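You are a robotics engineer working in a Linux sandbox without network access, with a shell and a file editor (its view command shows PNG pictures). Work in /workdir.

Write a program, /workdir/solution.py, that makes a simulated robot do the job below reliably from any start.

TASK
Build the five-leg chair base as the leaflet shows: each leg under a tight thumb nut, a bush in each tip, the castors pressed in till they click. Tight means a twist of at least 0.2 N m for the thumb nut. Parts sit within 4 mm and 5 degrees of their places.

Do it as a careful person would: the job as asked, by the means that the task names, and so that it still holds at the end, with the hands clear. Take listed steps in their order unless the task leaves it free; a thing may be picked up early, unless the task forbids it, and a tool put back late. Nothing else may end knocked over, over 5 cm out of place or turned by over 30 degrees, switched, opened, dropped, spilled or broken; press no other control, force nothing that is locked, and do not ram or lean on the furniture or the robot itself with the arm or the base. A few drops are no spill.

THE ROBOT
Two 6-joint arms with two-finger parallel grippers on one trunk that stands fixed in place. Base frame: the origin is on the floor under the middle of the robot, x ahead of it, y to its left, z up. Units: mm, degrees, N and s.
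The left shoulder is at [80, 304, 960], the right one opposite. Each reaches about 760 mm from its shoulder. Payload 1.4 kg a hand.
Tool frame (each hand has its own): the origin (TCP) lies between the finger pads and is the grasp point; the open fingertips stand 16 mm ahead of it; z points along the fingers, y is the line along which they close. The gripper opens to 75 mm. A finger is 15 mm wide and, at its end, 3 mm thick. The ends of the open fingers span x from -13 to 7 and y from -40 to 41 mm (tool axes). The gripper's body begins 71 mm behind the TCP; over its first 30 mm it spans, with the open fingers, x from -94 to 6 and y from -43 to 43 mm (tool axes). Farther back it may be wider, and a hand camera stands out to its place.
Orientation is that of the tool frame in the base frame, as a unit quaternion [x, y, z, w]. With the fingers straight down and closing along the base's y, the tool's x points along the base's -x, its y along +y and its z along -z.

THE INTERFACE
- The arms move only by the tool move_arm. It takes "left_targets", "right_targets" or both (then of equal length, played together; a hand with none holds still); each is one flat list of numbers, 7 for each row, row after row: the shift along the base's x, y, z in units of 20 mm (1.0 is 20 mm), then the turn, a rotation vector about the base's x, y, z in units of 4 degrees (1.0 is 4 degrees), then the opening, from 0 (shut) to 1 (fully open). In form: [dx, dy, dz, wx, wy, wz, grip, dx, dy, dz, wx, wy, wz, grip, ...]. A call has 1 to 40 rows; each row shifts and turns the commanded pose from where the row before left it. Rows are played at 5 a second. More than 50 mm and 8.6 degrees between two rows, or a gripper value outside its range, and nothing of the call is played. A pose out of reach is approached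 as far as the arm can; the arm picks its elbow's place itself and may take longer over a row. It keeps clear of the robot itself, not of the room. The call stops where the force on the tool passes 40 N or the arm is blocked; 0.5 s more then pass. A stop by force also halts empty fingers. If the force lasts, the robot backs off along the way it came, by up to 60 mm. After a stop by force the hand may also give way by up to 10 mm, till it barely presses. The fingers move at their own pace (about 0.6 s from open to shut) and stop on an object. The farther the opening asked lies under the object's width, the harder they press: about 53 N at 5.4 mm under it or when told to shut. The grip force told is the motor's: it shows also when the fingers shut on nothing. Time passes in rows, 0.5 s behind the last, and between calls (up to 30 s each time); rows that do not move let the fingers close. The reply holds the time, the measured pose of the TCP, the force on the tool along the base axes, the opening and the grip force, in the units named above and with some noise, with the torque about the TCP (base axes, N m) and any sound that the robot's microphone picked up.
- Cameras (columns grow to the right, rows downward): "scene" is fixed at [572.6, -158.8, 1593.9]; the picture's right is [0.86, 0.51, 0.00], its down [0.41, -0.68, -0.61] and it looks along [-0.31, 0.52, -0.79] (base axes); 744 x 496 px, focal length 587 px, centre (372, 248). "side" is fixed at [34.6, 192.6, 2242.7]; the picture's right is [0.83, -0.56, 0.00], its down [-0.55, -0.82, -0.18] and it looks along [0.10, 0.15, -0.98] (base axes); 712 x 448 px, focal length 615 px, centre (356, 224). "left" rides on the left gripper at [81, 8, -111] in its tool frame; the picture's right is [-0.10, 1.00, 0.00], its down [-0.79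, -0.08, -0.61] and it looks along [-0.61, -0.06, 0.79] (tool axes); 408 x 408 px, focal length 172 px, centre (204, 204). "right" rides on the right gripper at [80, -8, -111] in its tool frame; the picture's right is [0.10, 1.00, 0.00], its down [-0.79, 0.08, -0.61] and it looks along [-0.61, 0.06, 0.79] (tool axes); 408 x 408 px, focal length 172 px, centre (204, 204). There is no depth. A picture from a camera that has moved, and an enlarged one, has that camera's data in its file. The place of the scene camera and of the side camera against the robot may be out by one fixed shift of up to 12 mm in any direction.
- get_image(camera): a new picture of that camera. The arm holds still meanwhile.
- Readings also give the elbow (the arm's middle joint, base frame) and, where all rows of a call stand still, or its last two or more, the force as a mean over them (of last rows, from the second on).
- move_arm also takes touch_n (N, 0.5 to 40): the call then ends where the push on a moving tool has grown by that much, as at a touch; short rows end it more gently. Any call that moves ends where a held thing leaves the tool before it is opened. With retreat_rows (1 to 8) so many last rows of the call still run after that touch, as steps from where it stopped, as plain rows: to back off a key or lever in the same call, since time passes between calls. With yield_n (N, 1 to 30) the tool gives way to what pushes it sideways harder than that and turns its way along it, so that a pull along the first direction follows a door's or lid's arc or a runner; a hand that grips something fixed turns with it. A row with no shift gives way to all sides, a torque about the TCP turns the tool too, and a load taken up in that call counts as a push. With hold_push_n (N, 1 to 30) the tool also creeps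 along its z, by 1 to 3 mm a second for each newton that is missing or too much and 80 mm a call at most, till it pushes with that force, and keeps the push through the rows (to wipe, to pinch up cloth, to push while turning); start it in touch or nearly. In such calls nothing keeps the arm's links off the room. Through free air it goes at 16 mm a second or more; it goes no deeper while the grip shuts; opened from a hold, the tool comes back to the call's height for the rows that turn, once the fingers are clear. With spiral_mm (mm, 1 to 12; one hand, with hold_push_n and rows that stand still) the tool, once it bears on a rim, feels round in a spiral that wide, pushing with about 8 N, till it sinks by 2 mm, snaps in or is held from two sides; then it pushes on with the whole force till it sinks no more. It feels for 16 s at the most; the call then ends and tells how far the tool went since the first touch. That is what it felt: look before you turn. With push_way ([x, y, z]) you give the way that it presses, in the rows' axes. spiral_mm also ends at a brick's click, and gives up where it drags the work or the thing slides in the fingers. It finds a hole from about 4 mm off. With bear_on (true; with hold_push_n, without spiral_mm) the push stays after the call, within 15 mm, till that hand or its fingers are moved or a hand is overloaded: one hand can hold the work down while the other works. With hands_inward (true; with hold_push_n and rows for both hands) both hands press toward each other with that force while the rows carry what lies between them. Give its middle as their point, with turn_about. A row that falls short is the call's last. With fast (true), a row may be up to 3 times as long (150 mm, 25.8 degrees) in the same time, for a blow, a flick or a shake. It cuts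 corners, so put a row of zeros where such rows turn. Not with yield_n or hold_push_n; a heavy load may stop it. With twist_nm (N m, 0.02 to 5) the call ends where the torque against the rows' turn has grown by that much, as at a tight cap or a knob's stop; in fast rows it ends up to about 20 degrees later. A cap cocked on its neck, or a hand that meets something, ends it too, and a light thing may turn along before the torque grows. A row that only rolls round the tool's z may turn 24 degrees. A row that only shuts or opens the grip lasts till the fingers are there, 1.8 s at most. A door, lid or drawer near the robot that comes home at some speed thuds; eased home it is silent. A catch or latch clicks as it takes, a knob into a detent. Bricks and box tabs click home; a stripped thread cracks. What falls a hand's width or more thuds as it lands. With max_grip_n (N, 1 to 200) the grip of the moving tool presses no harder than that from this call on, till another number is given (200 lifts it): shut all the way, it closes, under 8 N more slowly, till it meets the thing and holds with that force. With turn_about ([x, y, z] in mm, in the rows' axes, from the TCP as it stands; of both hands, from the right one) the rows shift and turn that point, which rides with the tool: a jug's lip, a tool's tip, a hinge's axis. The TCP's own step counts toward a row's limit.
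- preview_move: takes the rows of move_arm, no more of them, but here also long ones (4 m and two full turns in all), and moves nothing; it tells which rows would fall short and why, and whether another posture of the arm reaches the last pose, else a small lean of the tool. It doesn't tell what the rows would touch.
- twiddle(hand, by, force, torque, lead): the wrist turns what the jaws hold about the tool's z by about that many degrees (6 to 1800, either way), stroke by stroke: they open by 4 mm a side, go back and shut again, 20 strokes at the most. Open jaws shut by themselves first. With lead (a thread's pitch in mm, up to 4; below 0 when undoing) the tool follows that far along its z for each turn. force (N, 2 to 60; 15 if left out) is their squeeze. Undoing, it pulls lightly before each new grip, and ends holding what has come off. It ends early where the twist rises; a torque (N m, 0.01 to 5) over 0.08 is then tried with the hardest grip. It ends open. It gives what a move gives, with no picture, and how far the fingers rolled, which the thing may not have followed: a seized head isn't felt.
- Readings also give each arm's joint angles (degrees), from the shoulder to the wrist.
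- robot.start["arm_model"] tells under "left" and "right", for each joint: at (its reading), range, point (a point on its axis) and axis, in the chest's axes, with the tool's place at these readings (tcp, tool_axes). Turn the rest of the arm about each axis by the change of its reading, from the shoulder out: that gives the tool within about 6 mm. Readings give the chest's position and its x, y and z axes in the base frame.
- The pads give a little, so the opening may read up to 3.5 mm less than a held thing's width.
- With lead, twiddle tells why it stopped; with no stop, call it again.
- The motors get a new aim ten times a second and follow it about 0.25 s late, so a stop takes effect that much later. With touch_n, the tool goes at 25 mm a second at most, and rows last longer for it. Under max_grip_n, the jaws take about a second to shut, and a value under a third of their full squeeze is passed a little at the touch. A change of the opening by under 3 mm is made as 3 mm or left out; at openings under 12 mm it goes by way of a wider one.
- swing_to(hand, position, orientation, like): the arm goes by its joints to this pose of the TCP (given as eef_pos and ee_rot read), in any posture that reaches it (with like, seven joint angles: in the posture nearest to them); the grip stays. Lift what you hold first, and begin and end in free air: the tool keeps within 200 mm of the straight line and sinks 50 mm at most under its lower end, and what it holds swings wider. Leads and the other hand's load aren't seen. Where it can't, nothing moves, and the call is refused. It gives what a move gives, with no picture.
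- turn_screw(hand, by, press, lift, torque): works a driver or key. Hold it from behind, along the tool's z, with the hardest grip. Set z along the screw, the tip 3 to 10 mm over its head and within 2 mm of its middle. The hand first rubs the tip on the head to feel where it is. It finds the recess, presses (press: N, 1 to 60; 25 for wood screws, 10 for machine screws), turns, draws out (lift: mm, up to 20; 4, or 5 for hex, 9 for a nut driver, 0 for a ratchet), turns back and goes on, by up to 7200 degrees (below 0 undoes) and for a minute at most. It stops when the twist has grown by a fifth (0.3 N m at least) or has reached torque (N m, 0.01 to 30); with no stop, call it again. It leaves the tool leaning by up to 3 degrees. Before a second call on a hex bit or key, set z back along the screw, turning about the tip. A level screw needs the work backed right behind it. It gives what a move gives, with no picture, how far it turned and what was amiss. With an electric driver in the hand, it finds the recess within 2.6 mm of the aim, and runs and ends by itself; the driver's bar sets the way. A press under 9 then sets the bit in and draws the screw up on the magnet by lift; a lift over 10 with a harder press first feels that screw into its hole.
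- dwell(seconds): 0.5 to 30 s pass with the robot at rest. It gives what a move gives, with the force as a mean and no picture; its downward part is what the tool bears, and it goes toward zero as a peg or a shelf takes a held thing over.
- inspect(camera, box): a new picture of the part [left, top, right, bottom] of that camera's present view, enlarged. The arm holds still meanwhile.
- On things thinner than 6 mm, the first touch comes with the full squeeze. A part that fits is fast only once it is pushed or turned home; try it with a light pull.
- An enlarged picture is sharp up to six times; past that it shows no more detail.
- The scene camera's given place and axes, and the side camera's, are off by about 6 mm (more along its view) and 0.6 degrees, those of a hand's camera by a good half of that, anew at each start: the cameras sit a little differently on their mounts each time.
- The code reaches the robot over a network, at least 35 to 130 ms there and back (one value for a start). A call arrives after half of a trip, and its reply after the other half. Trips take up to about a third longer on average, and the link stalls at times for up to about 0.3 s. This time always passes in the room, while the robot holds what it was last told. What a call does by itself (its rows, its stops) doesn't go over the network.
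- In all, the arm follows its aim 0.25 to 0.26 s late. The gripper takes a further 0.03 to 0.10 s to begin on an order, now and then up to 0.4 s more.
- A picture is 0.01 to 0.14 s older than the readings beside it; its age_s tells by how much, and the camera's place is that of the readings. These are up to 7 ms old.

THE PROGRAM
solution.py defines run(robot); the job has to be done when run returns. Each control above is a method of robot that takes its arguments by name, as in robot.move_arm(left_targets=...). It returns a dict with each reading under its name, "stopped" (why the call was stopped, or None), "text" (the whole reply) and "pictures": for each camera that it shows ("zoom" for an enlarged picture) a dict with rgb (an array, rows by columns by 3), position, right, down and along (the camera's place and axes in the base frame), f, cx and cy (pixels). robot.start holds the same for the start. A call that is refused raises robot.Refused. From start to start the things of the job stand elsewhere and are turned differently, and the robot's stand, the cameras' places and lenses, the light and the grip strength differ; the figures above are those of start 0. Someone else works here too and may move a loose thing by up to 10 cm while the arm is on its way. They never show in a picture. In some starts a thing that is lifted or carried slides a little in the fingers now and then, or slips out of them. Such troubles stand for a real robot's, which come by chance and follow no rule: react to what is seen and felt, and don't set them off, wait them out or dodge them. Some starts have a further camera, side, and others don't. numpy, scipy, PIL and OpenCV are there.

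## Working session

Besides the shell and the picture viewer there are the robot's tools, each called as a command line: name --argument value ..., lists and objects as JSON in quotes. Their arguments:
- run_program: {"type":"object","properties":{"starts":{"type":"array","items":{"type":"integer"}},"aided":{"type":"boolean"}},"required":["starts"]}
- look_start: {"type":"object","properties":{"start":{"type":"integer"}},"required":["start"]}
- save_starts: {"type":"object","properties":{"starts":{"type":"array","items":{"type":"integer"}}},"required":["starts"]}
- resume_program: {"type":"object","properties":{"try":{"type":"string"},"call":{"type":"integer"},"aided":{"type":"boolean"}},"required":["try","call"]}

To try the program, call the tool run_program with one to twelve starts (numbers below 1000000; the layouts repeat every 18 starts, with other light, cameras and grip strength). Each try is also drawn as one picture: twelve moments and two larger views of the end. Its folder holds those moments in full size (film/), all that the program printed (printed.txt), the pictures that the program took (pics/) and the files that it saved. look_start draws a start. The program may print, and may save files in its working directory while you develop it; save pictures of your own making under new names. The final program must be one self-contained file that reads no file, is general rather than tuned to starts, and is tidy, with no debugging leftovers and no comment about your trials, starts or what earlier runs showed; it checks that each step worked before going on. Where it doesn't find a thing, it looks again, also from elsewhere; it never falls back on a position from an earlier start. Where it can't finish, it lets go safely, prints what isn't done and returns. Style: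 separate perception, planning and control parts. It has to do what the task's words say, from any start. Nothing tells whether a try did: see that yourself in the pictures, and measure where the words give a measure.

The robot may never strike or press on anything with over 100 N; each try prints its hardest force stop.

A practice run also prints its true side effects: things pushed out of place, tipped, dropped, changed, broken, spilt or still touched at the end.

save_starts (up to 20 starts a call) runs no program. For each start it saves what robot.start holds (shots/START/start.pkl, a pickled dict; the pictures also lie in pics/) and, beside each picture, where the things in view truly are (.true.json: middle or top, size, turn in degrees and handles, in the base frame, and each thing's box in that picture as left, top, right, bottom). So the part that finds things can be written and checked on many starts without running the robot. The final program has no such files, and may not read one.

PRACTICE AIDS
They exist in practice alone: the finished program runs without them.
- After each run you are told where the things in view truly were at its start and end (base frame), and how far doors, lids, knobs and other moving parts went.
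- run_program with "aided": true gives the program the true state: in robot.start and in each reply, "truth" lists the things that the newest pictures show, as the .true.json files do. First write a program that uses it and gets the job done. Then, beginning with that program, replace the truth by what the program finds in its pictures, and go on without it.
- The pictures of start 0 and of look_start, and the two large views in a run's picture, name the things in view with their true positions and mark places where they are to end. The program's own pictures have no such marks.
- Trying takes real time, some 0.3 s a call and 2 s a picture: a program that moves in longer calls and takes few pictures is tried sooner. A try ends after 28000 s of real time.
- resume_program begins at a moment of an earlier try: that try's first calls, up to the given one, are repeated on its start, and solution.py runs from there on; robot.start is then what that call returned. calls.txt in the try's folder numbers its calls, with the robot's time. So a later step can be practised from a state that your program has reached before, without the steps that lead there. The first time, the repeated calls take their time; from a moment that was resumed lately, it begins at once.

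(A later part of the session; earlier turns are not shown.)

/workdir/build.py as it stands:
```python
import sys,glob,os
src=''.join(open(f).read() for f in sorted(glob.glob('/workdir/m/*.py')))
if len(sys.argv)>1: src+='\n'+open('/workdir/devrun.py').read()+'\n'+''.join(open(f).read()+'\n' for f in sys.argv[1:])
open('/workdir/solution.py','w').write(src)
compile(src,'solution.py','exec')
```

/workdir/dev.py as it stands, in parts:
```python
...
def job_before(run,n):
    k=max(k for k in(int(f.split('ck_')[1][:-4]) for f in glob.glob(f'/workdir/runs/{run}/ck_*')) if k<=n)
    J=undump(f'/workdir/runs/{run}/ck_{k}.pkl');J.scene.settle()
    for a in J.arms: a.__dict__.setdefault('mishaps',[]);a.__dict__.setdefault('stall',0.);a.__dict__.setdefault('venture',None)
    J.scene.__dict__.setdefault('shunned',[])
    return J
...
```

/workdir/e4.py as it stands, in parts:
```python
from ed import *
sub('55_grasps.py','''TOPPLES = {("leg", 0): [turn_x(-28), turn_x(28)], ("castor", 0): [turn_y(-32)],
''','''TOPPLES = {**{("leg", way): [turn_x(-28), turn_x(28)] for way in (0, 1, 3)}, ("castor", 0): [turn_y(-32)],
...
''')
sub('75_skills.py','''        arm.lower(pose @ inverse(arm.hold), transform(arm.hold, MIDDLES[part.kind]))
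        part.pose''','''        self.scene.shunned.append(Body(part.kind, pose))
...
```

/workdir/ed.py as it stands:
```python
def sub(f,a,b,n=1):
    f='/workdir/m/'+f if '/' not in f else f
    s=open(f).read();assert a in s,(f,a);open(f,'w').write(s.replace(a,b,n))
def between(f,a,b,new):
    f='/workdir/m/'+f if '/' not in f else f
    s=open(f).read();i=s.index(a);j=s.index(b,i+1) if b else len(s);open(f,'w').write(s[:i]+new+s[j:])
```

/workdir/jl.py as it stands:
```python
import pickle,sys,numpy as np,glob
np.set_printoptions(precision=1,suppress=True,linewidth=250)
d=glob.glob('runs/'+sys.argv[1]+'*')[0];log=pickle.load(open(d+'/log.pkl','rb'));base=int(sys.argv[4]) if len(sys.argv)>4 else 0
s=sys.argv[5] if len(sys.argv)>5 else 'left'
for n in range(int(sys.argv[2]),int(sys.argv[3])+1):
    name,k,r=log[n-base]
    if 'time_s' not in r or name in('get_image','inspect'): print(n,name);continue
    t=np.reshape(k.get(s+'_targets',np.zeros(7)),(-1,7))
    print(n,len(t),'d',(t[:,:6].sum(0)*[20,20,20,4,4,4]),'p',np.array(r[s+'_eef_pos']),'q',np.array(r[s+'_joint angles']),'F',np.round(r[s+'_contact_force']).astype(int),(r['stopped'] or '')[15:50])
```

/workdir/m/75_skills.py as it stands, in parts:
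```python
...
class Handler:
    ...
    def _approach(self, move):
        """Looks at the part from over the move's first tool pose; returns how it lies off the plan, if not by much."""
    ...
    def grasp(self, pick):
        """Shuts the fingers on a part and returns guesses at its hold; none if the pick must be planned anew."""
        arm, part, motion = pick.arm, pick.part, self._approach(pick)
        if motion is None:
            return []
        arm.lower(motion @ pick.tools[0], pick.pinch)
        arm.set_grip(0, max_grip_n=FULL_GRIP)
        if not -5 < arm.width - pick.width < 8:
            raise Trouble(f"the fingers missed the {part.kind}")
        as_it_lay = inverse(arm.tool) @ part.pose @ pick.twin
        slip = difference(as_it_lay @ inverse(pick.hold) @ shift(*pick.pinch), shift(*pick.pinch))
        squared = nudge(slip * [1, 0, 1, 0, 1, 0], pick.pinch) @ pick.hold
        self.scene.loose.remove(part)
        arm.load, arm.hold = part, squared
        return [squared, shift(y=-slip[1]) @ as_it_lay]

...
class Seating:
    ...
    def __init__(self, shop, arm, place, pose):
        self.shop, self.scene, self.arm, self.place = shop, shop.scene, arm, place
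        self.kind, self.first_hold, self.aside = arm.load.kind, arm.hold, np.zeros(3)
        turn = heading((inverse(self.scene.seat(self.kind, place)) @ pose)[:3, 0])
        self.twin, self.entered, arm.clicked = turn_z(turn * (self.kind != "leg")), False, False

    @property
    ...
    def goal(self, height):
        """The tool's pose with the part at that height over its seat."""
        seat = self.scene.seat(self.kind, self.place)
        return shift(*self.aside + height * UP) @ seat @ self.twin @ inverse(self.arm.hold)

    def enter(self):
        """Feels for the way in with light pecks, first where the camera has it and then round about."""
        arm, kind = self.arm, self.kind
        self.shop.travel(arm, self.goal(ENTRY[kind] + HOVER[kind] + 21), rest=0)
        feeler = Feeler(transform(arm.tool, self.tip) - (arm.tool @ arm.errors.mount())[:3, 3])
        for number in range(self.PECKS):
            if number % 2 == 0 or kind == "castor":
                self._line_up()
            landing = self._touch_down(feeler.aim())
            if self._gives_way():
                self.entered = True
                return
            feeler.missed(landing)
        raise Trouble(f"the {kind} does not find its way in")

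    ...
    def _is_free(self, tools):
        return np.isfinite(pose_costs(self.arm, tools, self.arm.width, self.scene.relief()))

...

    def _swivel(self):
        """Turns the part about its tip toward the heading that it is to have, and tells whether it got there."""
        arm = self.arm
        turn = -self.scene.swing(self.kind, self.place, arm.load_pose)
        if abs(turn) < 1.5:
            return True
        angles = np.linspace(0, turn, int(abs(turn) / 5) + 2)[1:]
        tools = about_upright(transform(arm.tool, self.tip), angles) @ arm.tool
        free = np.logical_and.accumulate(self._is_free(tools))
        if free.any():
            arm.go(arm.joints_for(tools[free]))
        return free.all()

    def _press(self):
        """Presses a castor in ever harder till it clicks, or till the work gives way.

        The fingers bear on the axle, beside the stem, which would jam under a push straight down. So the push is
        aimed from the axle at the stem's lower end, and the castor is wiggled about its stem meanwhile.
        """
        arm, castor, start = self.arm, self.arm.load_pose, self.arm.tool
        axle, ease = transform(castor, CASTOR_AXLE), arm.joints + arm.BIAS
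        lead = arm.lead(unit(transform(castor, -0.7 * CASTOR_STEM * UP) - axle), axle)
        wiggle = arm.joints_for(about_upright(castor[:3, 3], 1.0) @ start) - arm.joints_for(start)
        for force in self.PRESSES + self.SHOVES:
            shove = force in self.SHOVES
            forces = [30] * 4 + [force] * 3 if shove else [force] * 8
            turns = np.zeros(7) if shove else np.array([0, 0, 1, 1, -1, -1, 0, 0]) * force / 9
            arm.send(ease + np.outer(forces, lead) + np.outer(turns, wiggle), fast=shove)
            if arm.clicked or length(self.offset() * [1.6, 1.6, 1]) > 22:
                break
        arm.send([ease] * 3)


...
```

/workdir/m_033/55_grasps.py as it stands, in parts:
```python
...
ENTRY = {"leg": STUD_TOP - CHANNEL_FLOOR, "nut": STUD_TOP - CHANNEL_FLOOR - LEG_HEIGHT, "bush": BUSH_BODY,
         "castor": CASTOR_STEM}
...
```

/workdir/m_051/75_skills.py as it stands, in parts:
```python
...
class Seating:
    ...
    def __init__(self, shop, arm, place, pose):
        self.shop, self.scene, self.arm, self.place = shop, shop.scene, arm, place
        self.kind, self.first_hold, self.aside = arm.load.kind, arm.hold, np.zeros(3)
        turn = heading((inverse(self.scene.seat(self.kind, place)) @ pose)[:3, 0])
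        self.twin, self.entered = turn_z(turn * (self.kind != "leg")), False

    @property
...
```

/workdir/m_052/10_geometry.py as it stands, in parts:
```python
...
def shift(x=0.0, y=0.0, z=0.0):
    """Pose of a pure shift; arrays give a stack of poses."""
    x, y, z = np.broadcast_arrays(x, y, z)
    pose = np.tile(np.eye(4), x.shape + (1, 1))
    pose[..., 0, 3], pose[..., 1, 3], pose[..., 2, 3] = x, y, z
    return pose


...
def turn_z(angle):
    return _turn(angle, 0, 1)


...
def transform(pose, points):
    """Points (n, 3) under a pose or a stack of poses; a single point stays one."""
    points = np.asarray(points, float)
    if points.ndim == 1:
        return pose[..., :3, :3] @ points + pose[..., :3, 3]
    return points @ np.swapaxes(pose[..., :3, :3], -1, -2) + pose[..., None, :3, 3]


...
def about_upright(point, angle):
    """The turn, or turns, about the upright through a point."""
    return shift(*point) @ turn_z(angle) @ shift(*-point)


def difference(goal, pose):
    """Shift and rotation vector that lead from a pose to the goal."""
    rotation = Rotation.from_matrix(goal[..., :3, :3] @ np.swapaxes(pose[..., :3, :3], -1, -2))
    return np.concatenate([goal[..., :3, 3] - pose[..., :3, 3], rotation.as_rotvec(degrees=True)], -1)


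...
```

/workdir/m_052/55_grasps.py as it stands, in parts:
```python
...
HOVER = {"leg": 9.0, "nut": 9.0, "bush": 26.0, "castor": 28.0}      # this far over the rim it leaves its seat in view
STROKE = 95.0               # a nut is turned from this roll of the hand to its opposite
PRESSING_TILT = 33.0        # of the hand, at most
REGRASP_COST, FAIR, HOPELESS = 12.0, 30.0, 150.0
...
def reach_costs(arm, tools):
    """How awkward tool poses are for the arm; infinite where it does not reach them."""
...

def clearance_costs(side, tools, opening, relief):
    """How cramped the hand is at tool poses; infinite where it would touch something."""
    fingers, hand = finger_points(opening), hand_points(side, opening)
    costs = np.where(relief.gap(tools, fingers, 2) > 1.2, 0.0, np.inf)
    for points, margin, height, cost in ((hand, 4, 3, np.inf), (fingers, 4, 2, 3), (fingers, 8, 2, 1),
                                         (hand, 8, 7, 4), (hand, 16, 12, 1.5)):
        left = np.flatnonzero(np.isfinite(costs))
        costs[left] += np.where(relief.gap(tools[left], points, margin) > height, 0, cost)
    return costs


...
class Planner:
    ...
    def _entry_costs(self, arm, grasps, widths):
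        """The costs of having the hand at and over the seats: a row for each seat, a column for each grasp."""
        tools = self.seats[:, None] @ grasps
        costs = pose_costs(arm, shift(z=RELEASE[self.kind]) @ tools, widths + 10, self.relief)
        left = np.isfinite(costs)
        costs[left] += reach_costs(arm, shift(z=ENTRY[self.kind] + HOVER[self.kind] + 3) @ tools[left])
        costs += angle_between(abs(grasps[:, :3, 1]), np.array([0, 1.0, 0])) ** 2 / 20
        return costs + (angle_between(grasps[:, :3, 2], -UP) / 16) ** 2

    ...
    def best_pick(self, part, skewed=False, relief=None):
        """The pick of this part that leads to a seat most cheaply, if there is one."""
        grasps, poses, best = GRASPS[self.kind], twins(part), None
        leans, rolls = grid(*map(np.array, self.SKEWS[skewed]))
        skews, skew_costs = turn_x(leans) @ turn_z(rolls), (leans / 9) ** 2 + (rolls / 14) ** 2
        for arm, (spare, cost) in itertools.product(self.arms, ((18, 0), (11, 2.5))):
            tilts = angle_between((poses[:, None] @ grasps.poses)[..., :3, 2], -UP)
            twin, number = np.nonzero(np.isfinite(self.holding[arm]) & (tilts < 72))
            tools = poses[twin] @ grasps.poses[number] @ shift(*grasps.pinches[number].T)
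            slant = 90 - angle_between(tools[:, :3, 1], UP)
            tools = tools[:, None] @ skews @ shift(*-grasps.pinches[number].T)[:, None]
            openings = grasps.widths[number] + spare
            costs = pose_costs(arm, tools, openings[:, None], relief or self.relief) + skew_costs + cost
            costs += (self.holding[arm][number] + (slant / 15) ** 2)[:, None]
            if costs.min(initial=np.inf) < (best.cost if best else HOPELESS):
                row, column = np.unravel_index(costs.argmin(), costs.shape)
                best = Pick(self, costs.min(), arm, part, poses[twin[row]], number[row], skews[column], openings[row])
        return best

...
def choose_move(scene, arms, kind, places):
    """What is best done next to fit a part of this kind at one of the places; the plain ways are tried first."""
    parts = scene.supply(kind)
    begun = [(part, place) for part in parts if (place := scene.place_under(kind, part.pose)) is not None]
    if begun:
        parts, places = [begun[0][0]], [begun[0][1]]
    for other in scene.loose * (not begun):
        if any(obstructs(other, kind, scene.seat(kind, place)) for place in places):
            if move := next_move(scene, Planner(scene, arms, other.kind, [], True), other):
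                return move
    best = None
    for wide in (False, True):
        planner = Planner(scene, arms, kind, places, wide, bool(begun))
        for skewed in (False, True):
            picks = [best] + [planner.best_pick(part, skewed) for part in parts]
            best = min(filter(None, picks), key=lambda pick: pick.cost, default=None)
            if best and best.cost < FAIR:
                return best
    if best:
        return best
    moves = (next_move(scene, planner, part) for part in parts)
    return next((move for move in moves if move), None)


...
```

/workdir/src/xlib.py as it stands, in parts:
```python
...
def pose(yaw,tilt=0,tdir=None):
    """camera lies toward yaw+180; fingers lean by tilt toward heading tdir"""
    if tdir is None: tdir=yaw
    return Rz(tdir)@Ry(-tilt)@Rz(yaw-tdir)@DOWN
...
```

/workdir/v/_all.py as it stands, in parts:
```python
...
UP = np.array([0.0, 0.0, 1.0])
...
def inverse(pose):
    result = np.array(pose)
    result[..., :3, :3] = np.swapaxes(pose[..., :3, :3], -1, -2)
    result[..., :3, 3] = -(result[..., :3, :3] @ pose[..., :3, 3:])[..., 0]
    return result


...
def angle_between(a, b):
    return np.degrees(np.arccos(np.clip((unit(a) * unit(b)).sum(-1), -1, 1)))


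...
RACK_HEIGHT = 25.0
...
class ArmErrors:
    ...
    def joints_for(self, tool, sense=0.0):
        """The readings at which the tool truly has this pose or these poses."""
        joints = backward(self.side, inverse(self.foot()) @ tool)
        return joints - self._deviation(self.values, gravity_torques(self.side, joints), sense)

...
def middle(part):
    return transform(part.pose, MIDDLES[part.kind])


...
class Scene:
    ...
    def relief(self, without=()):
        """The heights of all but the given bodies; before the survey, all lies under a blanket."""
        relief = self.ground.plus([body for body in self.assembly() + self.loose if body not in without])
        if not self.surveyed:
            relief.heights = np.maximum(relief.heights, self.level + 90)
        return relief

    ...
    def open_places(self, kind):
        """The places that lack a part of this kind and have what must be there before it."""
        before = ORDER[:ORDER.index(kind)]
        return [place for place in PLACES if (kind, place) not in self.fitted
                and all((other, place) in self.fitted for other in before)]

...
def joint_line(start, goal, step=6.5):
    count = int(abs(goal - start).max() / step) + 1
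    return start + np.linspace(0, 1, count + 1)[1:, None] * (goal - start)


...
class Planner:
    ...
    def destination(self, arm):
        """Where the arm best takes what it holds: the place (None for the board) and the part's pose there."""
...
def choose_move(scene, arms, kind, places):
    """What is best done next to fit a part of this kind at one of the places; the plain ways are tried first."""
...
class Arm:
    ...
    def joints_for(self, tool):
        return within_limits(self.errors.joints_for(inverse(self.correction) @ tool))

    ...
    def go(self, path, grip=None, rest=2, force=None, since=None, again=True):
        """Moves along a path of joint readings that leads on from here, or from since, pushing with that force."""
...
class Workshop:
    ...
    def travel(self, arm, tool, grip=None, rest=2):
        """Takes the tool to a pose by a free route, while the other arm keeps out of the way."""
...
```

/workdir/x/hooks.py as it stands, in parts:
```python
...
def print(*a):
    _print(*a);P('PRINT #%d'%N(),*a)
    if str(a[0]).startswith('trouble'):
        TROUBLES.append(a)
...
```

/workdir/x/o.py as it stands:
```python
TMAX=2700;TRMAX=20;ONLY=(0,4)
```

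```bash
cd /workdir && cat > e5.py <<'E'
from ed import *
sub('55_grasps.py','PRESSING_TILT = 33.0 ','PRESSING_TILT = 43.0 ')
sub('55_grasps.py','''        costs[left] += reach_costs(arm, shift(z=ENTRY[self.kind] + HOVER[self.kind] + 3) @ tools[left])''',
'''        costs[left] += reach_costs(arm, shift(z=ENTRY[self.kind] + HOVER[self.kind] + arm.LAST_STRETCH) @ tools[left])''')
sub('55_grasps.py','''            costs += (self.holding[arm][number] + (slant / 15) ** 2)[:, None]
''','''            costs += (self.holding[arm][number] + (slant / 15) ** 2)[:, None]
            if self.kind == "castor" and part.pose[2, 2] > 0.95 and not self.begun:     # to be drawn out of the rack
                costs += 2 * reach_costs(arm, shift(z=RACK_HEIGHT) @ tools)
''')
sub('55_grasps.py','''            if best and best.cost < FAIR:''','''            if best and (begun or best.cost < FAIR):''')
sub('75_skills.py','''        arm, part, motion = pick.arm, pick.part, self._approach(pick)
        if motion is None:
            return []
''','''        arm, part, motion = pick.arm, pick.part, self._approach(pick)
        if motion is None:
            return []
        arm.clicked = False
''')
sub('75_skills.py','''        self.twin, self.entered, arm.clicked = turn_z(turn * (self.kind != "leg")), False, False
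''','''        self.twin, self.entered = turn_z(turn * (self.kind != "leg")), False
''')
sub('75_skills.py','''        arm, kind = self.arm, self.kind
        self.shop.travel(arm, self.goal(ENTRY[kind] + HOVER[kind] + 21), rest=0)
''','''        arm, kind = self.arm, self.kind
        self.shop.travel(arm, self.goal(ENTRY[kind] + HOVER[kind] + arm.LAST_STRETCH + 1), rest=0)
        arm.clicked = False
''')
between('75_skills.py','    def _swivel(self):','    def _press(self):','''    def _swivel(self):
        """Turns the part about its tip toward the heading that it is to have, and tells whether it is done with that.

        A castor that does not follow is already locked in.
        """
        arm = self.arm
        swing = self.scene.swing(self.kind, self.place, arm.load_pose)
        if abs(swing) < 1.5:
            return True
        angles = np.linspace(0, -swing, int(abs(swing) / 5) + 2)[1:]
        tools = about_upright(transform(arm.tool, self.tip), angles) @ arm.tool
        count = int(np.logical_and.accumulate(self._is_free(tools)).sum())
        for stage in filter(len, np.split(tools[:count], [3])):
            start = arm.joints
            arm.go(arm.joints_for(stage))
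            if self.kind == "castor" and abs(difference(arm.tool, stage[-1])[5]) > 8:
                arm.go(joint_line(arm.joints, start))
                arm.clicked = True
                return True
        if count and self.kind == "castor":
            self.twin = turn_z(swing + angles[count - 1])
        return count == len(tools)

''')
E
python e5.py && grep -n "def _swivel" -A26 m/75_skills.py | head -40; cat ed.py; grep -n "^def difference" -A8 m/10_geometry.py; cat t51.py; cat dev.py | head -60
```

```text
288:    def _swivel(self):
289-        """Turns the part about its tip toward the heading that it is to have, and tells whether it is done with that.
290-
291-        A castor that does not follow is already locked in.
292-        """
293-        arm = self.arm
294-        swing = self.scene.swing(self.kind, self.place, arm.load_pose)
295-        if abs(swing) < 1.5:
296-            return True
297-        angles = np.linspace(0, -swing, int(abs(swing) / 5) + 2)[1:]
298-        tools = about_upright(transform(arm.tool, self.tip), angles) @ arm.tool
299-        count = int(np.logical_and.accumulate(self._is_free(tools)).sum())
300-        for stage in filter(len, np.split(tools[:count], [3])):
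301-            start = arm.joints
302-            arm.go(arm.joints_for(stage))
303-            if self.kind == "castor" and abs(difference(arm.tool, stage[-1])[5]) > 8:
304-                arm.go(joint_line(arm.joints, start))
305-                arm.clicked = True
306-                return True
307-        if count and self.kind == "castor":
308-            self.twin = turn_z(swing + angles[count - 1])
309-        return count == len(tools)
310-
311-    def _press(self):
312-        """Presses a castor in ever harder till it clicks, or till the work gives way.
313-
314-        The fingers bear on the axle, beside the stem, which would jam under a push straight down. So the push is
def sub(f,a,b,n=1):
    f='/workdir/m/'+f if '/' not in f else f
    s=open(f).read();assert a in s,(f,a);open(f,'w').write(s.replace(a,b,n))
def between(f,a,b,new):
    f='/workdir/m/'+f if '/' not in f else f
    s=open(f).read();i=s.index(a);j=s.index(b,i+1) if b else len(s);open(f,'w').write(s[:i]+new+s[j:])
70:def difference(goal, pose):
71-    """Shift and rotation vector that lead from a pose to the goal."""
72-    rotation = Rotation.from_matrix(goal[..., :3, :3] @ np.swapaxes(pose[..., :3, :3], -1, -2))
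73-    return np.concatenate([goal[..., :3, 3] - pose[..., :3, 3], rotation.as_rotvec(degrees=True)], -1)
74-
75-
76-def blend(start, goal, share):
77-    return nudge(difference(goal, start) * share, start[:3, 3]) @ start
78-
from dev import *
run=sys.argv[1]
for n in map(int,sys.argv[2:]):
    J=job_before(run,n);S=J.scene
    print(n,'fitted',sorted(S.fitted),'\n  ','; '.join('%s %s t%.0f %.0f/%.2f'%(p.kind,middle(p).round().astype(int),angle_between(p.pose[:3,2],UP),p.merit,p.support) for p in sorted(S.loose,key=lambda p:p.kind)))
import glob,pickle,numpy as np,cv2,os,json,sys
from PIL import Image
_src=''.join(open(f).read() for f in sorted(glob.glob('/workdir/m/*.py')))+'\n'+open('/workdir/devrun.py').read()
_f='/workdir/v/_all.py';open(_f,'w').write(_src)
exec(compile(_src,_f,'exec'))
P=print
def save(ims,name='a',gamma=1,cols=99):
    rows=[side_by_side(ims[k:k+cols]) for k in range(0,len(ims),cols)];w=max(r.shape[1] for r in rows)
    im=np.vstack([np.pad(r,((0,0),(0,w-r.shape[1]),(0,0))) for r in rows])
    Image.fromarray((255*(im/255.)**gamma).astype(np.uint8)).save(f'/workdir/v/{name}.png')
def rundir(start,run='*'): return sorted(glob.glob(f'/workdir/runs/{run}_start{start}'))[-1]
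def loadlog(run): return pickle.load(open(run+'/log.pkl','rb'))
def rd(f): return np.array(Image.open(f).convert('RGB'))
def truth_of(s):
    T={}
    for f in glob.glob(f'/workdir/shots/{s%18}/pics/*.true.json')+glob.glob(f'/workdir/shots/{s%18+18}/pics/*.true.json'):
        for t in json.load(open(f))['things']: T[(t['name'],tuple(t['centre']))]=t
    return list(T.values())
def start_of(s): return pickle.load(open(f'/workdir/shots/{s}/start.pkl','rb'))
_cams={}
def mkview(d):
    v=View(d,_cams.setdefault(d['pose'].tobytes(),Camera(d['pose'])));v.hidden=d['hidden'];return v
def tiles_of(s):
    W,out=undump(sorted(glob.glob(f'/workdir/runs/*_start{s}/tiles.pkl'))[-1]);W.scene.settle();return W,out
_idx={};_logs={}
def pic(run,n):
    d=f'/workdir/runs/{run}'
    if run not in _idx:
        _logs[run]=loadlog(d);_idx[run]=[(f,json.load(open(f))) for f in glob.glob(d+'/pics/*.json') if 'true' not in f]
    base=0 if _logs[run][0][2]['time_s']<1 else min(int(f.split('ck_')[1][:-4]) for f in glob.glob(d+'/ck_*'))
    name,p=list(_logs[run][n-base][2]['pictures'].items())[0]
    f=min(_idx[run],key=lambda e:abs(np.array(e[1]['position'])-p['position']).sum()+abs(e[1]['f']-p['f'])+abs(e[1]['cx']-p['cx'])+abs(e[1]['cy']-p['cy'])+50*abs(e[1].get('age_s',0)-p.get('age_s',0)))[0]
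    return dict(p,rgb=rd(f[:-4]+'png'))
def job_before(run,n):
    k=max(k for k in(int(f.split('ck_')[1][:-4]) for f in glob.glob(f'/workdir/runs/{run}/ck_*')) if k<=n)
    J=undump(f'/workdir/runs/{run}/ck_{k}.pkl');J.scene.settle()
    for a in J.arms: a.__dict__.setdefault('mishaps',[]);a.__dict__.setdefault('stall',0.);a.__dict__.setdefault('venture',None)
    J.scene.__dict__.setdefault('shunned',[])
    return J
def views_at(run,n,side='left',J=None):
    "the views of the observation that ended at call n, with the arm as it was"
    J=J or job_before(run,n);pic(run,n);L=_logs[run];m=n
    base=0 if L[0][2]['time_s']<1 else min(int(f.split('ck_')[1][:-4]) for f in glob.glob(f'/workdir/runs/{run}/ck_*'))
    while L[m-base][0]!='get_image': m-=1
    side=L[m-base][1]['camera'];arm=J.shop.arms[side];k=m
    while 'left_eef_pos' not in L[k-base][2]: k-=1
    arm.take_readings(L[k-base][2]);arm.correction=np.eye(4)
    w=arm.view(pic(run,m));return J,arm,[w]+[arm.view(pic(run,k),w.camera) for k in range(m+1,n+1)]
def survey_views(run,n,J=None):
    "the views of the survey that ended at call n"
    J=J or job_before(run,n);pic(run,n);L=_logs[run];W=J.shop;m=n
    fixed=lambda k:L[k][0]=='inspect' and L[k][1]['camera'] not in MIRROR
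    while not fixed(m): m-=1
    while fixed(m-1): m-=1
    views=[];wide=None
    for k in range(m-1,0,-1):
        if 'left_eef_pos' in L[k][2]: break
    for a in J.arms: a.take_readings(L[k][2])
    for k in range(m,n+1):
        name,arg,r=L[k]
```

```bash
cd /workdir && cat > e5.py <<'E'
from ed import *
between('75_skills.py','        count = int(np.logical_and.accumulate','    def _press(self):','''        count = int(np.logical_and.accumulate(self._is_free(tools)).sum())
        if count == 0:
            return False
        start, path = arm.joints, arm.joints_for(tools[:count])
        if self.kind == "castor":
            self.twin = turn_z(swing + angles[count - 1])
            if count > 2:
                arm.go(path[:3])
                arm.clicked |= abs(difference(arm.tool, tools[2])[5]) > 8
                path = joint_line(arm.joints, start) if arm.clicked else path[2:]
        arm.go(path)
        return arm.clicked or count == len(tools)

''')
E
python e5.py; cat > t58.py <<'E'
from dev import *
import time
def gd(arm,T):
    q=arm.errors.joints_for(T);return '%s t%.0f J5%+.0f J6%+.0f el%.0f'%(arm.side[0],angle_between(T[:3,2],-UP),q[4]-90,q[5],q[2])
for run,n in [a.split(':') for a in sys.argv[1:]]:
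    J=job_before(run,int(n));S=J.scene
    for a in J.arms: a.mishaps=[]
    t=time.time();m=choose_move(S,J.arms,'castor',S.open_places('castor'))
    arm=m.arm;arm.hold=m.hold;arm.width=m.width;arm.load=m.part
    S.loose.remove(m.part);m.planner.relief=S.relief()
    pl,pose=m.planner.destination(arm);T=pose@inverse(m.hold)
    print(run,n,middle(m.part).round(),'c%.0f'%m.cost,gd(arm,m.tools[0]),'->',pl,pose[:3,3].round(),gd(arm,T),'hover',gd(arm,shift(z=70)@T),'swing',S.swing('castor',pl,pose).round() if pl is not None else '','%.0fs'%(time.time()-t))
E
python t58.py 052_start97:843 052_start97:775 052_start97:700 052_start101:925 052_start101:880 052_start105:1055 052_start94:1100 052_start94:966 052_start91:822 052_start93:940 052_start93:1027 052_start99:800 052_start95:830 052_start102:860
```

```text
052_start97 843 [305.  73. 790.] c16 l t7 J5+1 J6+3 el94 -> 4 [609. 167. 818.] l t40 J5-16 J6-16 el70 hover l t40 J5-16 J6-16 el61 swing 0.0 2s
052_start97 775 [319.  20. 792.] c16 l t7 J5-4 J6+30 el80 -> 4 [608. 167. 818.] l t40 J5-16 J6-16 el70 hover l t40 J5-16 J6-16 el61 swing 0.0 2s
052_start97 700 [ 409. -119.  818.] c26 l t28 J5+23 J6+54 el50 -> 2 [269. 277. 818.] l t30 J5-30 J6-105 el138 hover l t30 J5-30 J6-105 el127 swing 75.0 3s
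052_start101 925 [ 412. -182.  806.] c30 l t31 J5+16 J6+50 el52 -> 4 [254. 252. 805.] l t30 J5-29 J6-105 el140 hover l t30 J5-29 J6-105 el129 swing 75.0 9s
052_start101 880 [321.  18. 779.] c14 l t16 J5-9 J6+38 el72 -> 1 [597. 148. 805.] l t30 J5-2 J6-3 el54 hover l t30 J5-2 J6-3 el37 swing 15.0 2s
052_start105 1055 [399.  20. 779.] c15 l t7 J5-7 J6+76 el69 -> 1 [594. 171. 806.] l t40 J5-14 J6-18 el71 hover l t40 J5-14 J6-18 el61 swing 0.0 2s
052_start94 1100 [456. -21. 776.] c11 l t18 J5+18 J6-87 el58 -> 0 [608. 135. 804.] l t30 J5-3 J6-7 el56 hover l t30 J5-3 J6-7 el41 swing 15.0 2s
052_start94 966 [ 493. -192.  805.] c29 r t18 J5+9 J6+21 el88 -> None [282. -42. 767.] r t27 J5-17 J6+48 el75 hover r t27 J5-17 J6+48 el71 swing  2s
052_start91 822 [ 413. -173.  808.] c33 l t33 J5+7 J6+48 el59 -> 1 [246. 247. 806.] l t30 J5-31 J6-103 el139 hover l t30 J5-31 J6-103 el129 swing 75.0 8s
052_start93 940 [ 492. -183.  805.] c35 r t18 J5+4 J6+16 el91 -> None [299. 123. 766.] r t27 J5-28 J6+105 el92 hover r t27 J5-28 J6+105 el88 swing  8s
052_start93 1027 [270. 262. 836.] c58 l t10 J5+9 J6+100 el142 -> 3 [271. 246. 802.] l t10 J5-11 J6-100 el142 hover l t10 J5-11 J6-100 el131 swing 60.0 1s
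052_start99 800 [320. -47. 767.] c15 l t4 J5+5 J6+49 el85 -> 2 [625. 136. 793.] l t40 J5-12 J6-18 el69 hover l t40 J5-12 J6-18 el59 swing 0.0 2s
052_start95 830 [316.   3. 769.] c15 l t5 J5+4 J6+49 el93 -> 1 [604. 153. 795.] l t40 J5-13 J6-15 el70 hover l t40 J5-13 J6-15 el60 swing 0.0 2s
052_start102 860 [306. -50. 776.] c16 l t5 J5+3 J6+51 el85 -> 3 [611. 137. 803.] l t40 J5-13 J6-17 el72 hover l t40 J5-13 J6-17 el62 swing 0.0 2s
```

```bash
cd /workdir && python jl.py 052_start94 1106 1124 | grep -v 'inspect\|get_image'; sed -n 1,70p m/25_errors.py
```

```text
1106 35 d [164.8 166.3  93.7 -66.6 -26.7 127.7] p [622.5 143.5 931.5] q [ 17.7  55.3   0.   38.4  52.7 102.7  20.2] F [-3  1 -3] 
1107 13 d [ -9.3  -0.9 -64.7   2.6   4.5   0.5] p [614.7 144.7 888.3] q [ 17.9  56.1   0.   45.5  48.3 103.   20.9] F [-3  3  1] 
1111 14 d [ 4.9 -3.4  2.3 -0.   2.6 -0.3] p [615.7 141.8 869.9] q [ 17.8  65.8   0.   29.8  58.8 102.1  21. ] F [2 0 0] 
1115 16 d [ 0.4 -0.8  6.1  0.2 -0.2 -0.2] p [621.1 140.6 893.7] q [ 17.9  66.2   0.   24.1  61.7 102.5  20.9] F [-5  2  0] 
1119 12 d [  6.8  -2.5 -24.2  -0.1   0.    0.2] p [629.9 136.7 866.7] q [ 17.9  68.3   0.   26.4  56.9 102.2  21. ] F [-3  2  0] 
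1120 15 d [-0.5  0.9  2.5  0.1 -0.  -0.1] p [626.1 138.3 871.8] q [ 17.9  68.5   0.   24.7  59.2 102.4  21.2] F [-5  3  0] 
1121 14 d [ 0.2 -0.1 -0.6  0.   0.  -0. ] p [624.2 139.9 858.9] q [ 17.8  69.9   0.   24.4  59.5 102.3  21.1] F [-7  4 -1] 
1122 15 d [-1.1 -0.8  2.9 -0.  -0.   0. ] p [628.5 138.1 874.2] q [ 17.8  67.8   0.   25.6  58.1 102.1  21.1] F [-11   5   0] 
1123 14 d [ 0.5  0.1 -1.6  0.1 -0.  -0.1] p [628.5 137.9 870.7] q [ 17.9  68.4   0.   25.2  58.2 102.4  21.1] F [-9  4 -2] 
1124 5 d [-0.2 -0.5 -8.3  0.7  0.2  0.6] p [628.3 137.1 863.3] q [ 18.2  69.6   0.   24.5  58.4 103.4  21.7] F [-10   5  -1] 


class ArmErrors:
    """Where the tool and its camera truly are for given joint readings.

    The values are the shift and turn of the arm's foot, the offsets of the six
    joints, the shift and turn of the camera on its mount, and the sag of the big
    and of the small joints. A sense tells, from -1 to 1, which way each joint last moved.
    """

    LIKELY = np.r_[np.zeros(18), 0.05, 0.45]
    SPREAD = np.r_[[15.0] * 3, [0.7] * 3, [2.0] * 6, [3.5] * 3, [0.5] * 3, 0.03, 0.15]
    BACKLASH = np.array([0.12, 0.07, 0.04, 0.03, 0.08, 0.06])
    SCATTER = np.diag([0.7] * 3 + [0.12] * 3) ** 2

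    def __init__(self, side, stated_mount):
        self.side, self.stated_mount = side, stated_mount
        self.values, self.covariance = self.LIKELY.copy(), np.diag(self.SPREAD ** 2)
        self.sightings = []

    def foot(self, values=None):
        return nudge((self.values if values is None else values)[:6], shoulder(self.side))

    def _deviation(self, values, torques, sense):
        return values[6:12] + np.r_[0, values[[18, 18, 19, 19]], 0] * torques - self.BACKLASH * sense

    def mount(self, values=None):
        values = self.values if values is None else values
        return nudge(values[12:18], self.stated_mount[:3, 3]) @ self.stated_mount

    def links(self, joints, sense=0.0):
        true_joints = joints + self._deviation(self.values, gravity_torques(self.side, joints), sense)
        return self.foot() @ np.array(link_poses(self.side, true_joints))

    def joints_for(self, tool, sense=0.0):
        """The readings at which the tool truly has this pose or these poses."""
        joints = backward(self.side, inverse(self.foot()) @ tool)
        return joints - self._deviation(self.values, gravity_torques(self.side, joints), sense)

    def _cameras(self, values, joints, sense):
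        """Camera poses for rows of readings; a row of NaN stands for the tool's own frame."""
        true_joints = joints + self._deviation(values, gravity_torques(self.side, joints), sense)
        tools = self.foot(values) @ forward(self.side, true_joints)
        return np.where(np.isnan(tools[:, :1, 3:]), np.eye(4), tools) @ self.mount(values)

    def _slopes(self, joints, sense):
        cameras = self._cameras(self.values, joints, sense)
        slopes = [difference(self._cameras(self.values + step, joints, sense), cameras) / step.sum()
                  for step in np.diag(self.SPREAD) * 1e-3]
        return cameras, np.stack(slopes, -1)

    def camera_covariance(self, joints, sense):
        slopes = self._slopes(joints[None], sense[None])[1][0]
        return slopes @ self.covariance @ slopes.T + self.SCATTER

    def learn(self, joints, sense, camera_pose, covariance):
        """Takes in where the camera was found at these readings, and fits all sightings anew."""
        self.sightings.append((joints, sense, camera_pose, np.linalg.inv(4 * covariance + self.SCATTER)))
        joints, sense, found, weights = (np.array(column) for column in zip(*self.sightings))
        for turn in range(6):
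            cameras, slopes = self._slopes(joints, sense)
            misses = difference(found, cameras)
            surprise = np.einsum("ni,nij,nj->n", misses, weights, misses)
            trust = weights / (1 + (turn > 1) * surprise / 15)[:, None, None]
            self.covariance = np.linalg.inv(np.diag(self.SPREAD ** -2)
                                            + np.einsum("nia,nij,njb->ab", slopes, trust, slopes))
            self.values = self.values + self.covariance @ (
                np.einsum("nia,nij,nj->a", slopes, trust, misses) + (self.LIKELY - self.values) / self.SPREAD ** 2)
```

```bash
cd /workdir && cat > t59.py <<'E'
import glob,re,numpy as np,collections
rows=collections.defaultdict(list)
for d in sorted(glob.glob('runs/05[012]_start*')):
    kind=None;cur=None
    for l in open(d+'/out.txt'):
        m=re.match(r'MOVE Pick (\w+)',l)
        if m: kind=m.group(1);cur=None
        m=re.match(r'  dest \d .* [lr] t(\d+) .* el(\d+)',l)
        if m: cur=[int(m.group(1)),int(m.group(2)),0,0,999,0];rows[kind].append(cur)
        m=re.match(r'  peck #\d+ (IN|--).* el(\d+)',l)
        if m and cur: cur[2]+=1;cur[3]=m.group(1)=='IN';cur[4]=min(cur[4],int(m.group(2)))
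        if l.startswith('DROP') and cur: rows[kind].pop();cur=None
        if l.startswith('  seat') and cur: cur[5]+=1
for kind,r in rows.items():
    r=np.array(r);print(kind)
    for a,b in zip([0,45,50,55,60,65,75,100],[45,50,55,60,65,75,100,180]):
        s=r[(r[:,1]>=a)&(r[:,1]<b)]
        if len(s): print('  ',a,b,len(s),'tilt',np.median(s[:,0]),'pecks %.1f'%s[:,2].mean(),'looks %.1f'%s[:,5].mean(),'in %.2f'%s[:,3].mean(),'el min',np.sort(s[:,4])[:6])
E
python t59.py
```

```text
leg
   50 55 2 tilt 0.5 pecks 0.5 looks 1.0 in 0.50 el min [ 49 999]
   55 60 2 tilt 0.5 pecks 1.5 looks 1.5 in 1.00 el min [46 54]
   60 65 4 tilt 0.0 pecks 0.8 looks 0.8 in 0.75 el min [ 56  58  66 999]
   65 75 18 tilt 10.0 pecks 1.6 looks 1.8 in 0.94 el min [60 63 64 64 64 65]
   75 100 12 tilt 1.0 pecks 3.6 looks 2.7 in 0.83 el min [72 78 82 89 94 94]
   100 180 41 tilt 9.0 pecks 2.7 looks 2.0 in 0.85 el min [95 96 96 96 97 97]
nut
   65 75 1 tilt 0.0 pecks 1.0 looks 1.0 in 1.00 el min [74]
   75 100 34 tilt 1.0 pecks 1.0 looks 0.9 in 0.94 el min [74 75 75 76 76 76]
   100 180 32 tilt 1.0 pecks 1.0 looks 1.0 in 1.00 el min [ 99 100 100 102 102 102]
bush
   45 50 3 tilt 49.0 pecks 1.7 looks 1.7 in 0.67 el min [30 40 48]
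   50 55 5 tilt 20.0 pecks 1.8 looks 1.6 in 1.00 el min [46 49 50 52 52]
   55 60 7 tilt 20.0 pecks 4.3 looks 3.0 in 0.86 el min [54 56 57 58 58 58]
   60 65 8 tilt 0.0 pecks 1.1 looks 1.2 in 1.00 el min [59 59 59 60 61 61]
   65 75 10 tilt 30.0 pecks 1.4 looks 1.1 in 1.00 el min [62 63 64 65 65 65]
   75 100 8 tilt 0.0 pecks 1.8 looks 1.5 in 1.00 el min [81 83 84 87 92 94]
   100 180 27 tilt 1.0 pecks 1.0 looks 1.0 in 1.00 el min [103 104 107 108 111 114]
castor
   45 50 13 tilt 30.0 pecks 0.4 looks 2.9 in 0.23 el min [ 34  35  39 999 999 999]
   50 55 10 tilt 30.0 pecks 1.7 looks 3.3 in 0.90 el min [24 40 43 43 43 44]
   55 60 11 tilt 30.0 pecks 1.3 looks 2.8 in 0.82 el min [24 44 45 46 49 50]
   60 65 8 tilt 30.0 pecks 1.0 looks 2.0 in 1.00 el min [56 57 57 58 58 58]
   65 75 4 tilt 1.0 pecks 1.0 looks 1.2 in 1.00 el min [58 63 71 71]
   75 100 8 tilt 15.0 pecks 1.8 looks 2.4 in 1.00 el min [67 76 87 92 93 93]
   100 180 20 tilt 15.5 pecks 1.4 looks 1.9 in 0.95 el min [102 103 103 104 106 107]
```

```bash
cd /workdir && cat > e5.py <<'E'
from ed import *
sub('55_grasps.py','''def clearance_costs(side, tools, opening, relief):''','''def headroom_costs(arm, tools, height):
    """How ill the arm can take the tool straight up by that height and move it finely there."""
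    tools = shift(z=height) @ tools
    return reach_costs(arm, tools) + 0.8 * np.maximum(52 - arm.errors.joints_for(tools)[..., 2], 0)


def clearance_costs(side, tools, opening, relief):''')
sub('55_grasps.py','''reach_costs(arm, shift(z=ENTRY[self.kind] + HOVER[self.kind] + arm.LAST_STRETCH) @ tools[left])''',
'''headroom_costs(arm, tools[left], ENTRY[self.kind] + HOVER[self.kind] + arm.LAST_STRETCH)''')
sub('55_grasps.py','''costs += 2 * reach_costs(arm, shift(z=RACK_HEIGHT) @ tools)''','''costs += headroom_costs(arm, tools, RACK_HEIGHT + 10)''')
E
python e5.py; python t58.py 052_start97:700 052_start101:925 052_start101:880 052_start94:1100 052_start91:822 052_start91:695 052_start99:860 052_start105:876 052_start102:895
cat > t60.py <<'E'
import glob,re,numpy as np,collections
for d in sorted(glob.glob('runs/05[12]_start*')):
    kind=None;cur=[];out=[]
    for l in open(d+'/out.txt'):
        m=re.match(r'MOVE Pick (\w+)',l)
        if l.startswith('CK'):
            if sum('peck' in c for c in cur)>=5: print(d,kind,sum('peck' in c for c in cur),[c[:60] for c in cur if 'dest' in c or 'PRINT' in c or ' IN ' in c])
            cur=[]
        if m: kind=m.group(1)
        cur.append(l.strip())
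E
python t60.py
```

```text
052_start97 700 [ 409. -119.  818.] c27 l t28 J5+23 J6+55 el55 -> 2 [269. 277. 818.] l t30 J5-29 J6-109 el137 hover l t30 J5-29 J6-109 el126 swing 75.0 2s
052_start101 925 [ 412. -182.  806.] c34 l t31 J5+16 J6+50 el52 -> 4 [254. 252. 805.] l t30 J5-29 J6-105 el140 hover l t30 J5-29 J6-105 el129 swing 75.0 9s
052_start101 880 [321.  18. 779.] c16 l t6 J5-3 J6+41 el85 -> 1 [597. 148. 805.] l t40 J5-14 J6-16 el73 hover l t40 J5-14 J6-16 el64 swing 0.0 2s
052_start94 1100 [456. -21. 776.] c15 l t8 J5+8 J6-91 el59 -> 0 [608. 135. 804.] l t40 J5-14 J6-20 el74 hover l t40 J5-14 J6-20 el65 swing 0.0 2s
052_start91 822 [ 413. -173.  808.] c32 l t33 J5+7 J6+48 el59 -> 1 [246. 247. 806.] l t30 J5-31 J6-103 el139 hover l t30 J5-31 J6-103 el129 swing 75.0 5s
052_start91 695 [ 330. -160.  802.] c17 l t32 J5-17 J6-24 el74 -> 3 [583. 128. 806.] l t40 J5-14 J6-14 el71 hover l t40 J5-14 J6-14 el62 swing 0.0 2s
052_start99 860 [ 432. -188.  794.] c30 l t32 J5+17 J6+61 el56 -> 0 [282. 238. 793.] l t30 J5-28 J6-102 el139 hover l t30 J5-28 J6-102 el128 swing 75.0 2s
052_start105 876 [406. -21. 778.] c27 r t7 J5-5 J6-91 el87 -> None [312.  81. 769.] r t7 J5-4 J6-47 el88 hover r t7 J5-4 J6-47 el82 swing  1s
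052_start102 895 [ 481. -193.  800.] c34 r t13 J5-13 J6-73 el87 -> None [293. 125. 766.] r t27 J5-27 J6+104 el93 hover r t27 J5-27 J6+104 el90 swing  8s
runs/051_start78 leg 14 ['dest 2 [438. 397. 770.] t0 l t20 J5-22 J6-87 el100', 'PRINT #640 trouble: the leg does not find its way in', 'dest None [384. 528. 744.] t0 l t12 J5-0 J6+6 el87']
runs/051_start78 leg 14 ['dest 2 [438. 397. 770.] t0 l t11 J5-13 J6-83 el99', 'PRINT #747 trouble: the leg does not find its way in', 'dest None [324. 575. 744.] t0 l t11 J5+2 J6+22 el90', 'PRINT #756 trouble: the hand met something on its way down', 'dest None [324. 575. 744.] t0 l t19 J5+6 J6+23 el102', 'PRINT #765 trouble: the hand met something on its way down', 'dest None [324. 575. 744.] t0 l t30 J5+11 J6+23 el114', 'PRINT #780 trouble: the hand met something on its way down', 'dest None [324. 575. 744.] t0 l t45 J5+19 J6+22 el128']
runs/051_start78 leg 14 ['dest 2 [438. 397. 770.] t0 l t10 J5-12 J6-82 el100', 'PRINT #893 trouble: the leg does not find its way in', 'dest None [432. 540. 744.] t0 l t10 J5-0 J6+8 el64']
runs/051_start78 leg 14 ['dest 2 [438. 397. 770.] t0 l t11 J5-13 J6-82 el100', 'PRINT #1005 trouble: the leg does not find its way in', 'dest None [432. 540. 744.] t0 l t8 J5-1 J6+8 el57']
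runs/051_start78 leg 14 ['dest 2 [438. 397. 770.] t0 l t10 J5-12 J6-85 el100', 'PRINT #1119 trouble: the leg does not find its way in', 'dest None [360. 528. 744.] t0 l t7 J5+0 J6+17 el93']
runs/051_start78 leg 14 ['dest 2 [438. 397. 770.] t0 l t1 J5-3 J6-78 el97', 'PRINT #1233 trouble: the leg does not find its way in', 'dest None [432. 540. 744.] t0 l t1 J5-1 J6+104 el92']
runs/051_start78 leg 14 ['dest 2 [438. 397. 770.] t0 l t0 J5-2 J6+90 el100', 'PRINT #1350 trouble: the leg does not find its way in', 'dest None [372. 516. 744.] t0 l t3 J5-0 J6+23 el107']
runs/051_start80 bush 10 ['dest 1 [588.  75. 781.] t0 r t50 J5-3 J6+1 el58', 'peck #1152 IN aside [-2.0 -1.0] at [-2.2 -1.3 13.4] h 7.7 en']
runs/051_start89 bush 14 ['dest 2 [242. 206. 780.] t0 r t20 J5+0 J6+2 el59', 'PRINT #851 trouble: the bush does not find its way in', 'dest None [313.  -5. 748.] t0 r t20 J5+0 J6+1 el115']
runs/052_start105 bush 7 ['dest 1 [594. 171. 784.] t0 l t41 J5-4 J6-5 el85', 'peck #714 IN aside [-2.5 0.5] at [-2.5 -0.0 16.6] h 11.6 4.6']
```

```bash
cd /workdir && echo 'TMAX=4300;TRMAX=15' > x/o.py && python build.py x/hooks.py x/o.py && rm -rf m_053 && cp -r m m_053 && awk 'length>120' m/*.py | head; df -h /workdir | tail -1; du -sh runs
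```

```text
/dev/vda        252G  6.9G   75G   9% /
5.0G	runs
```

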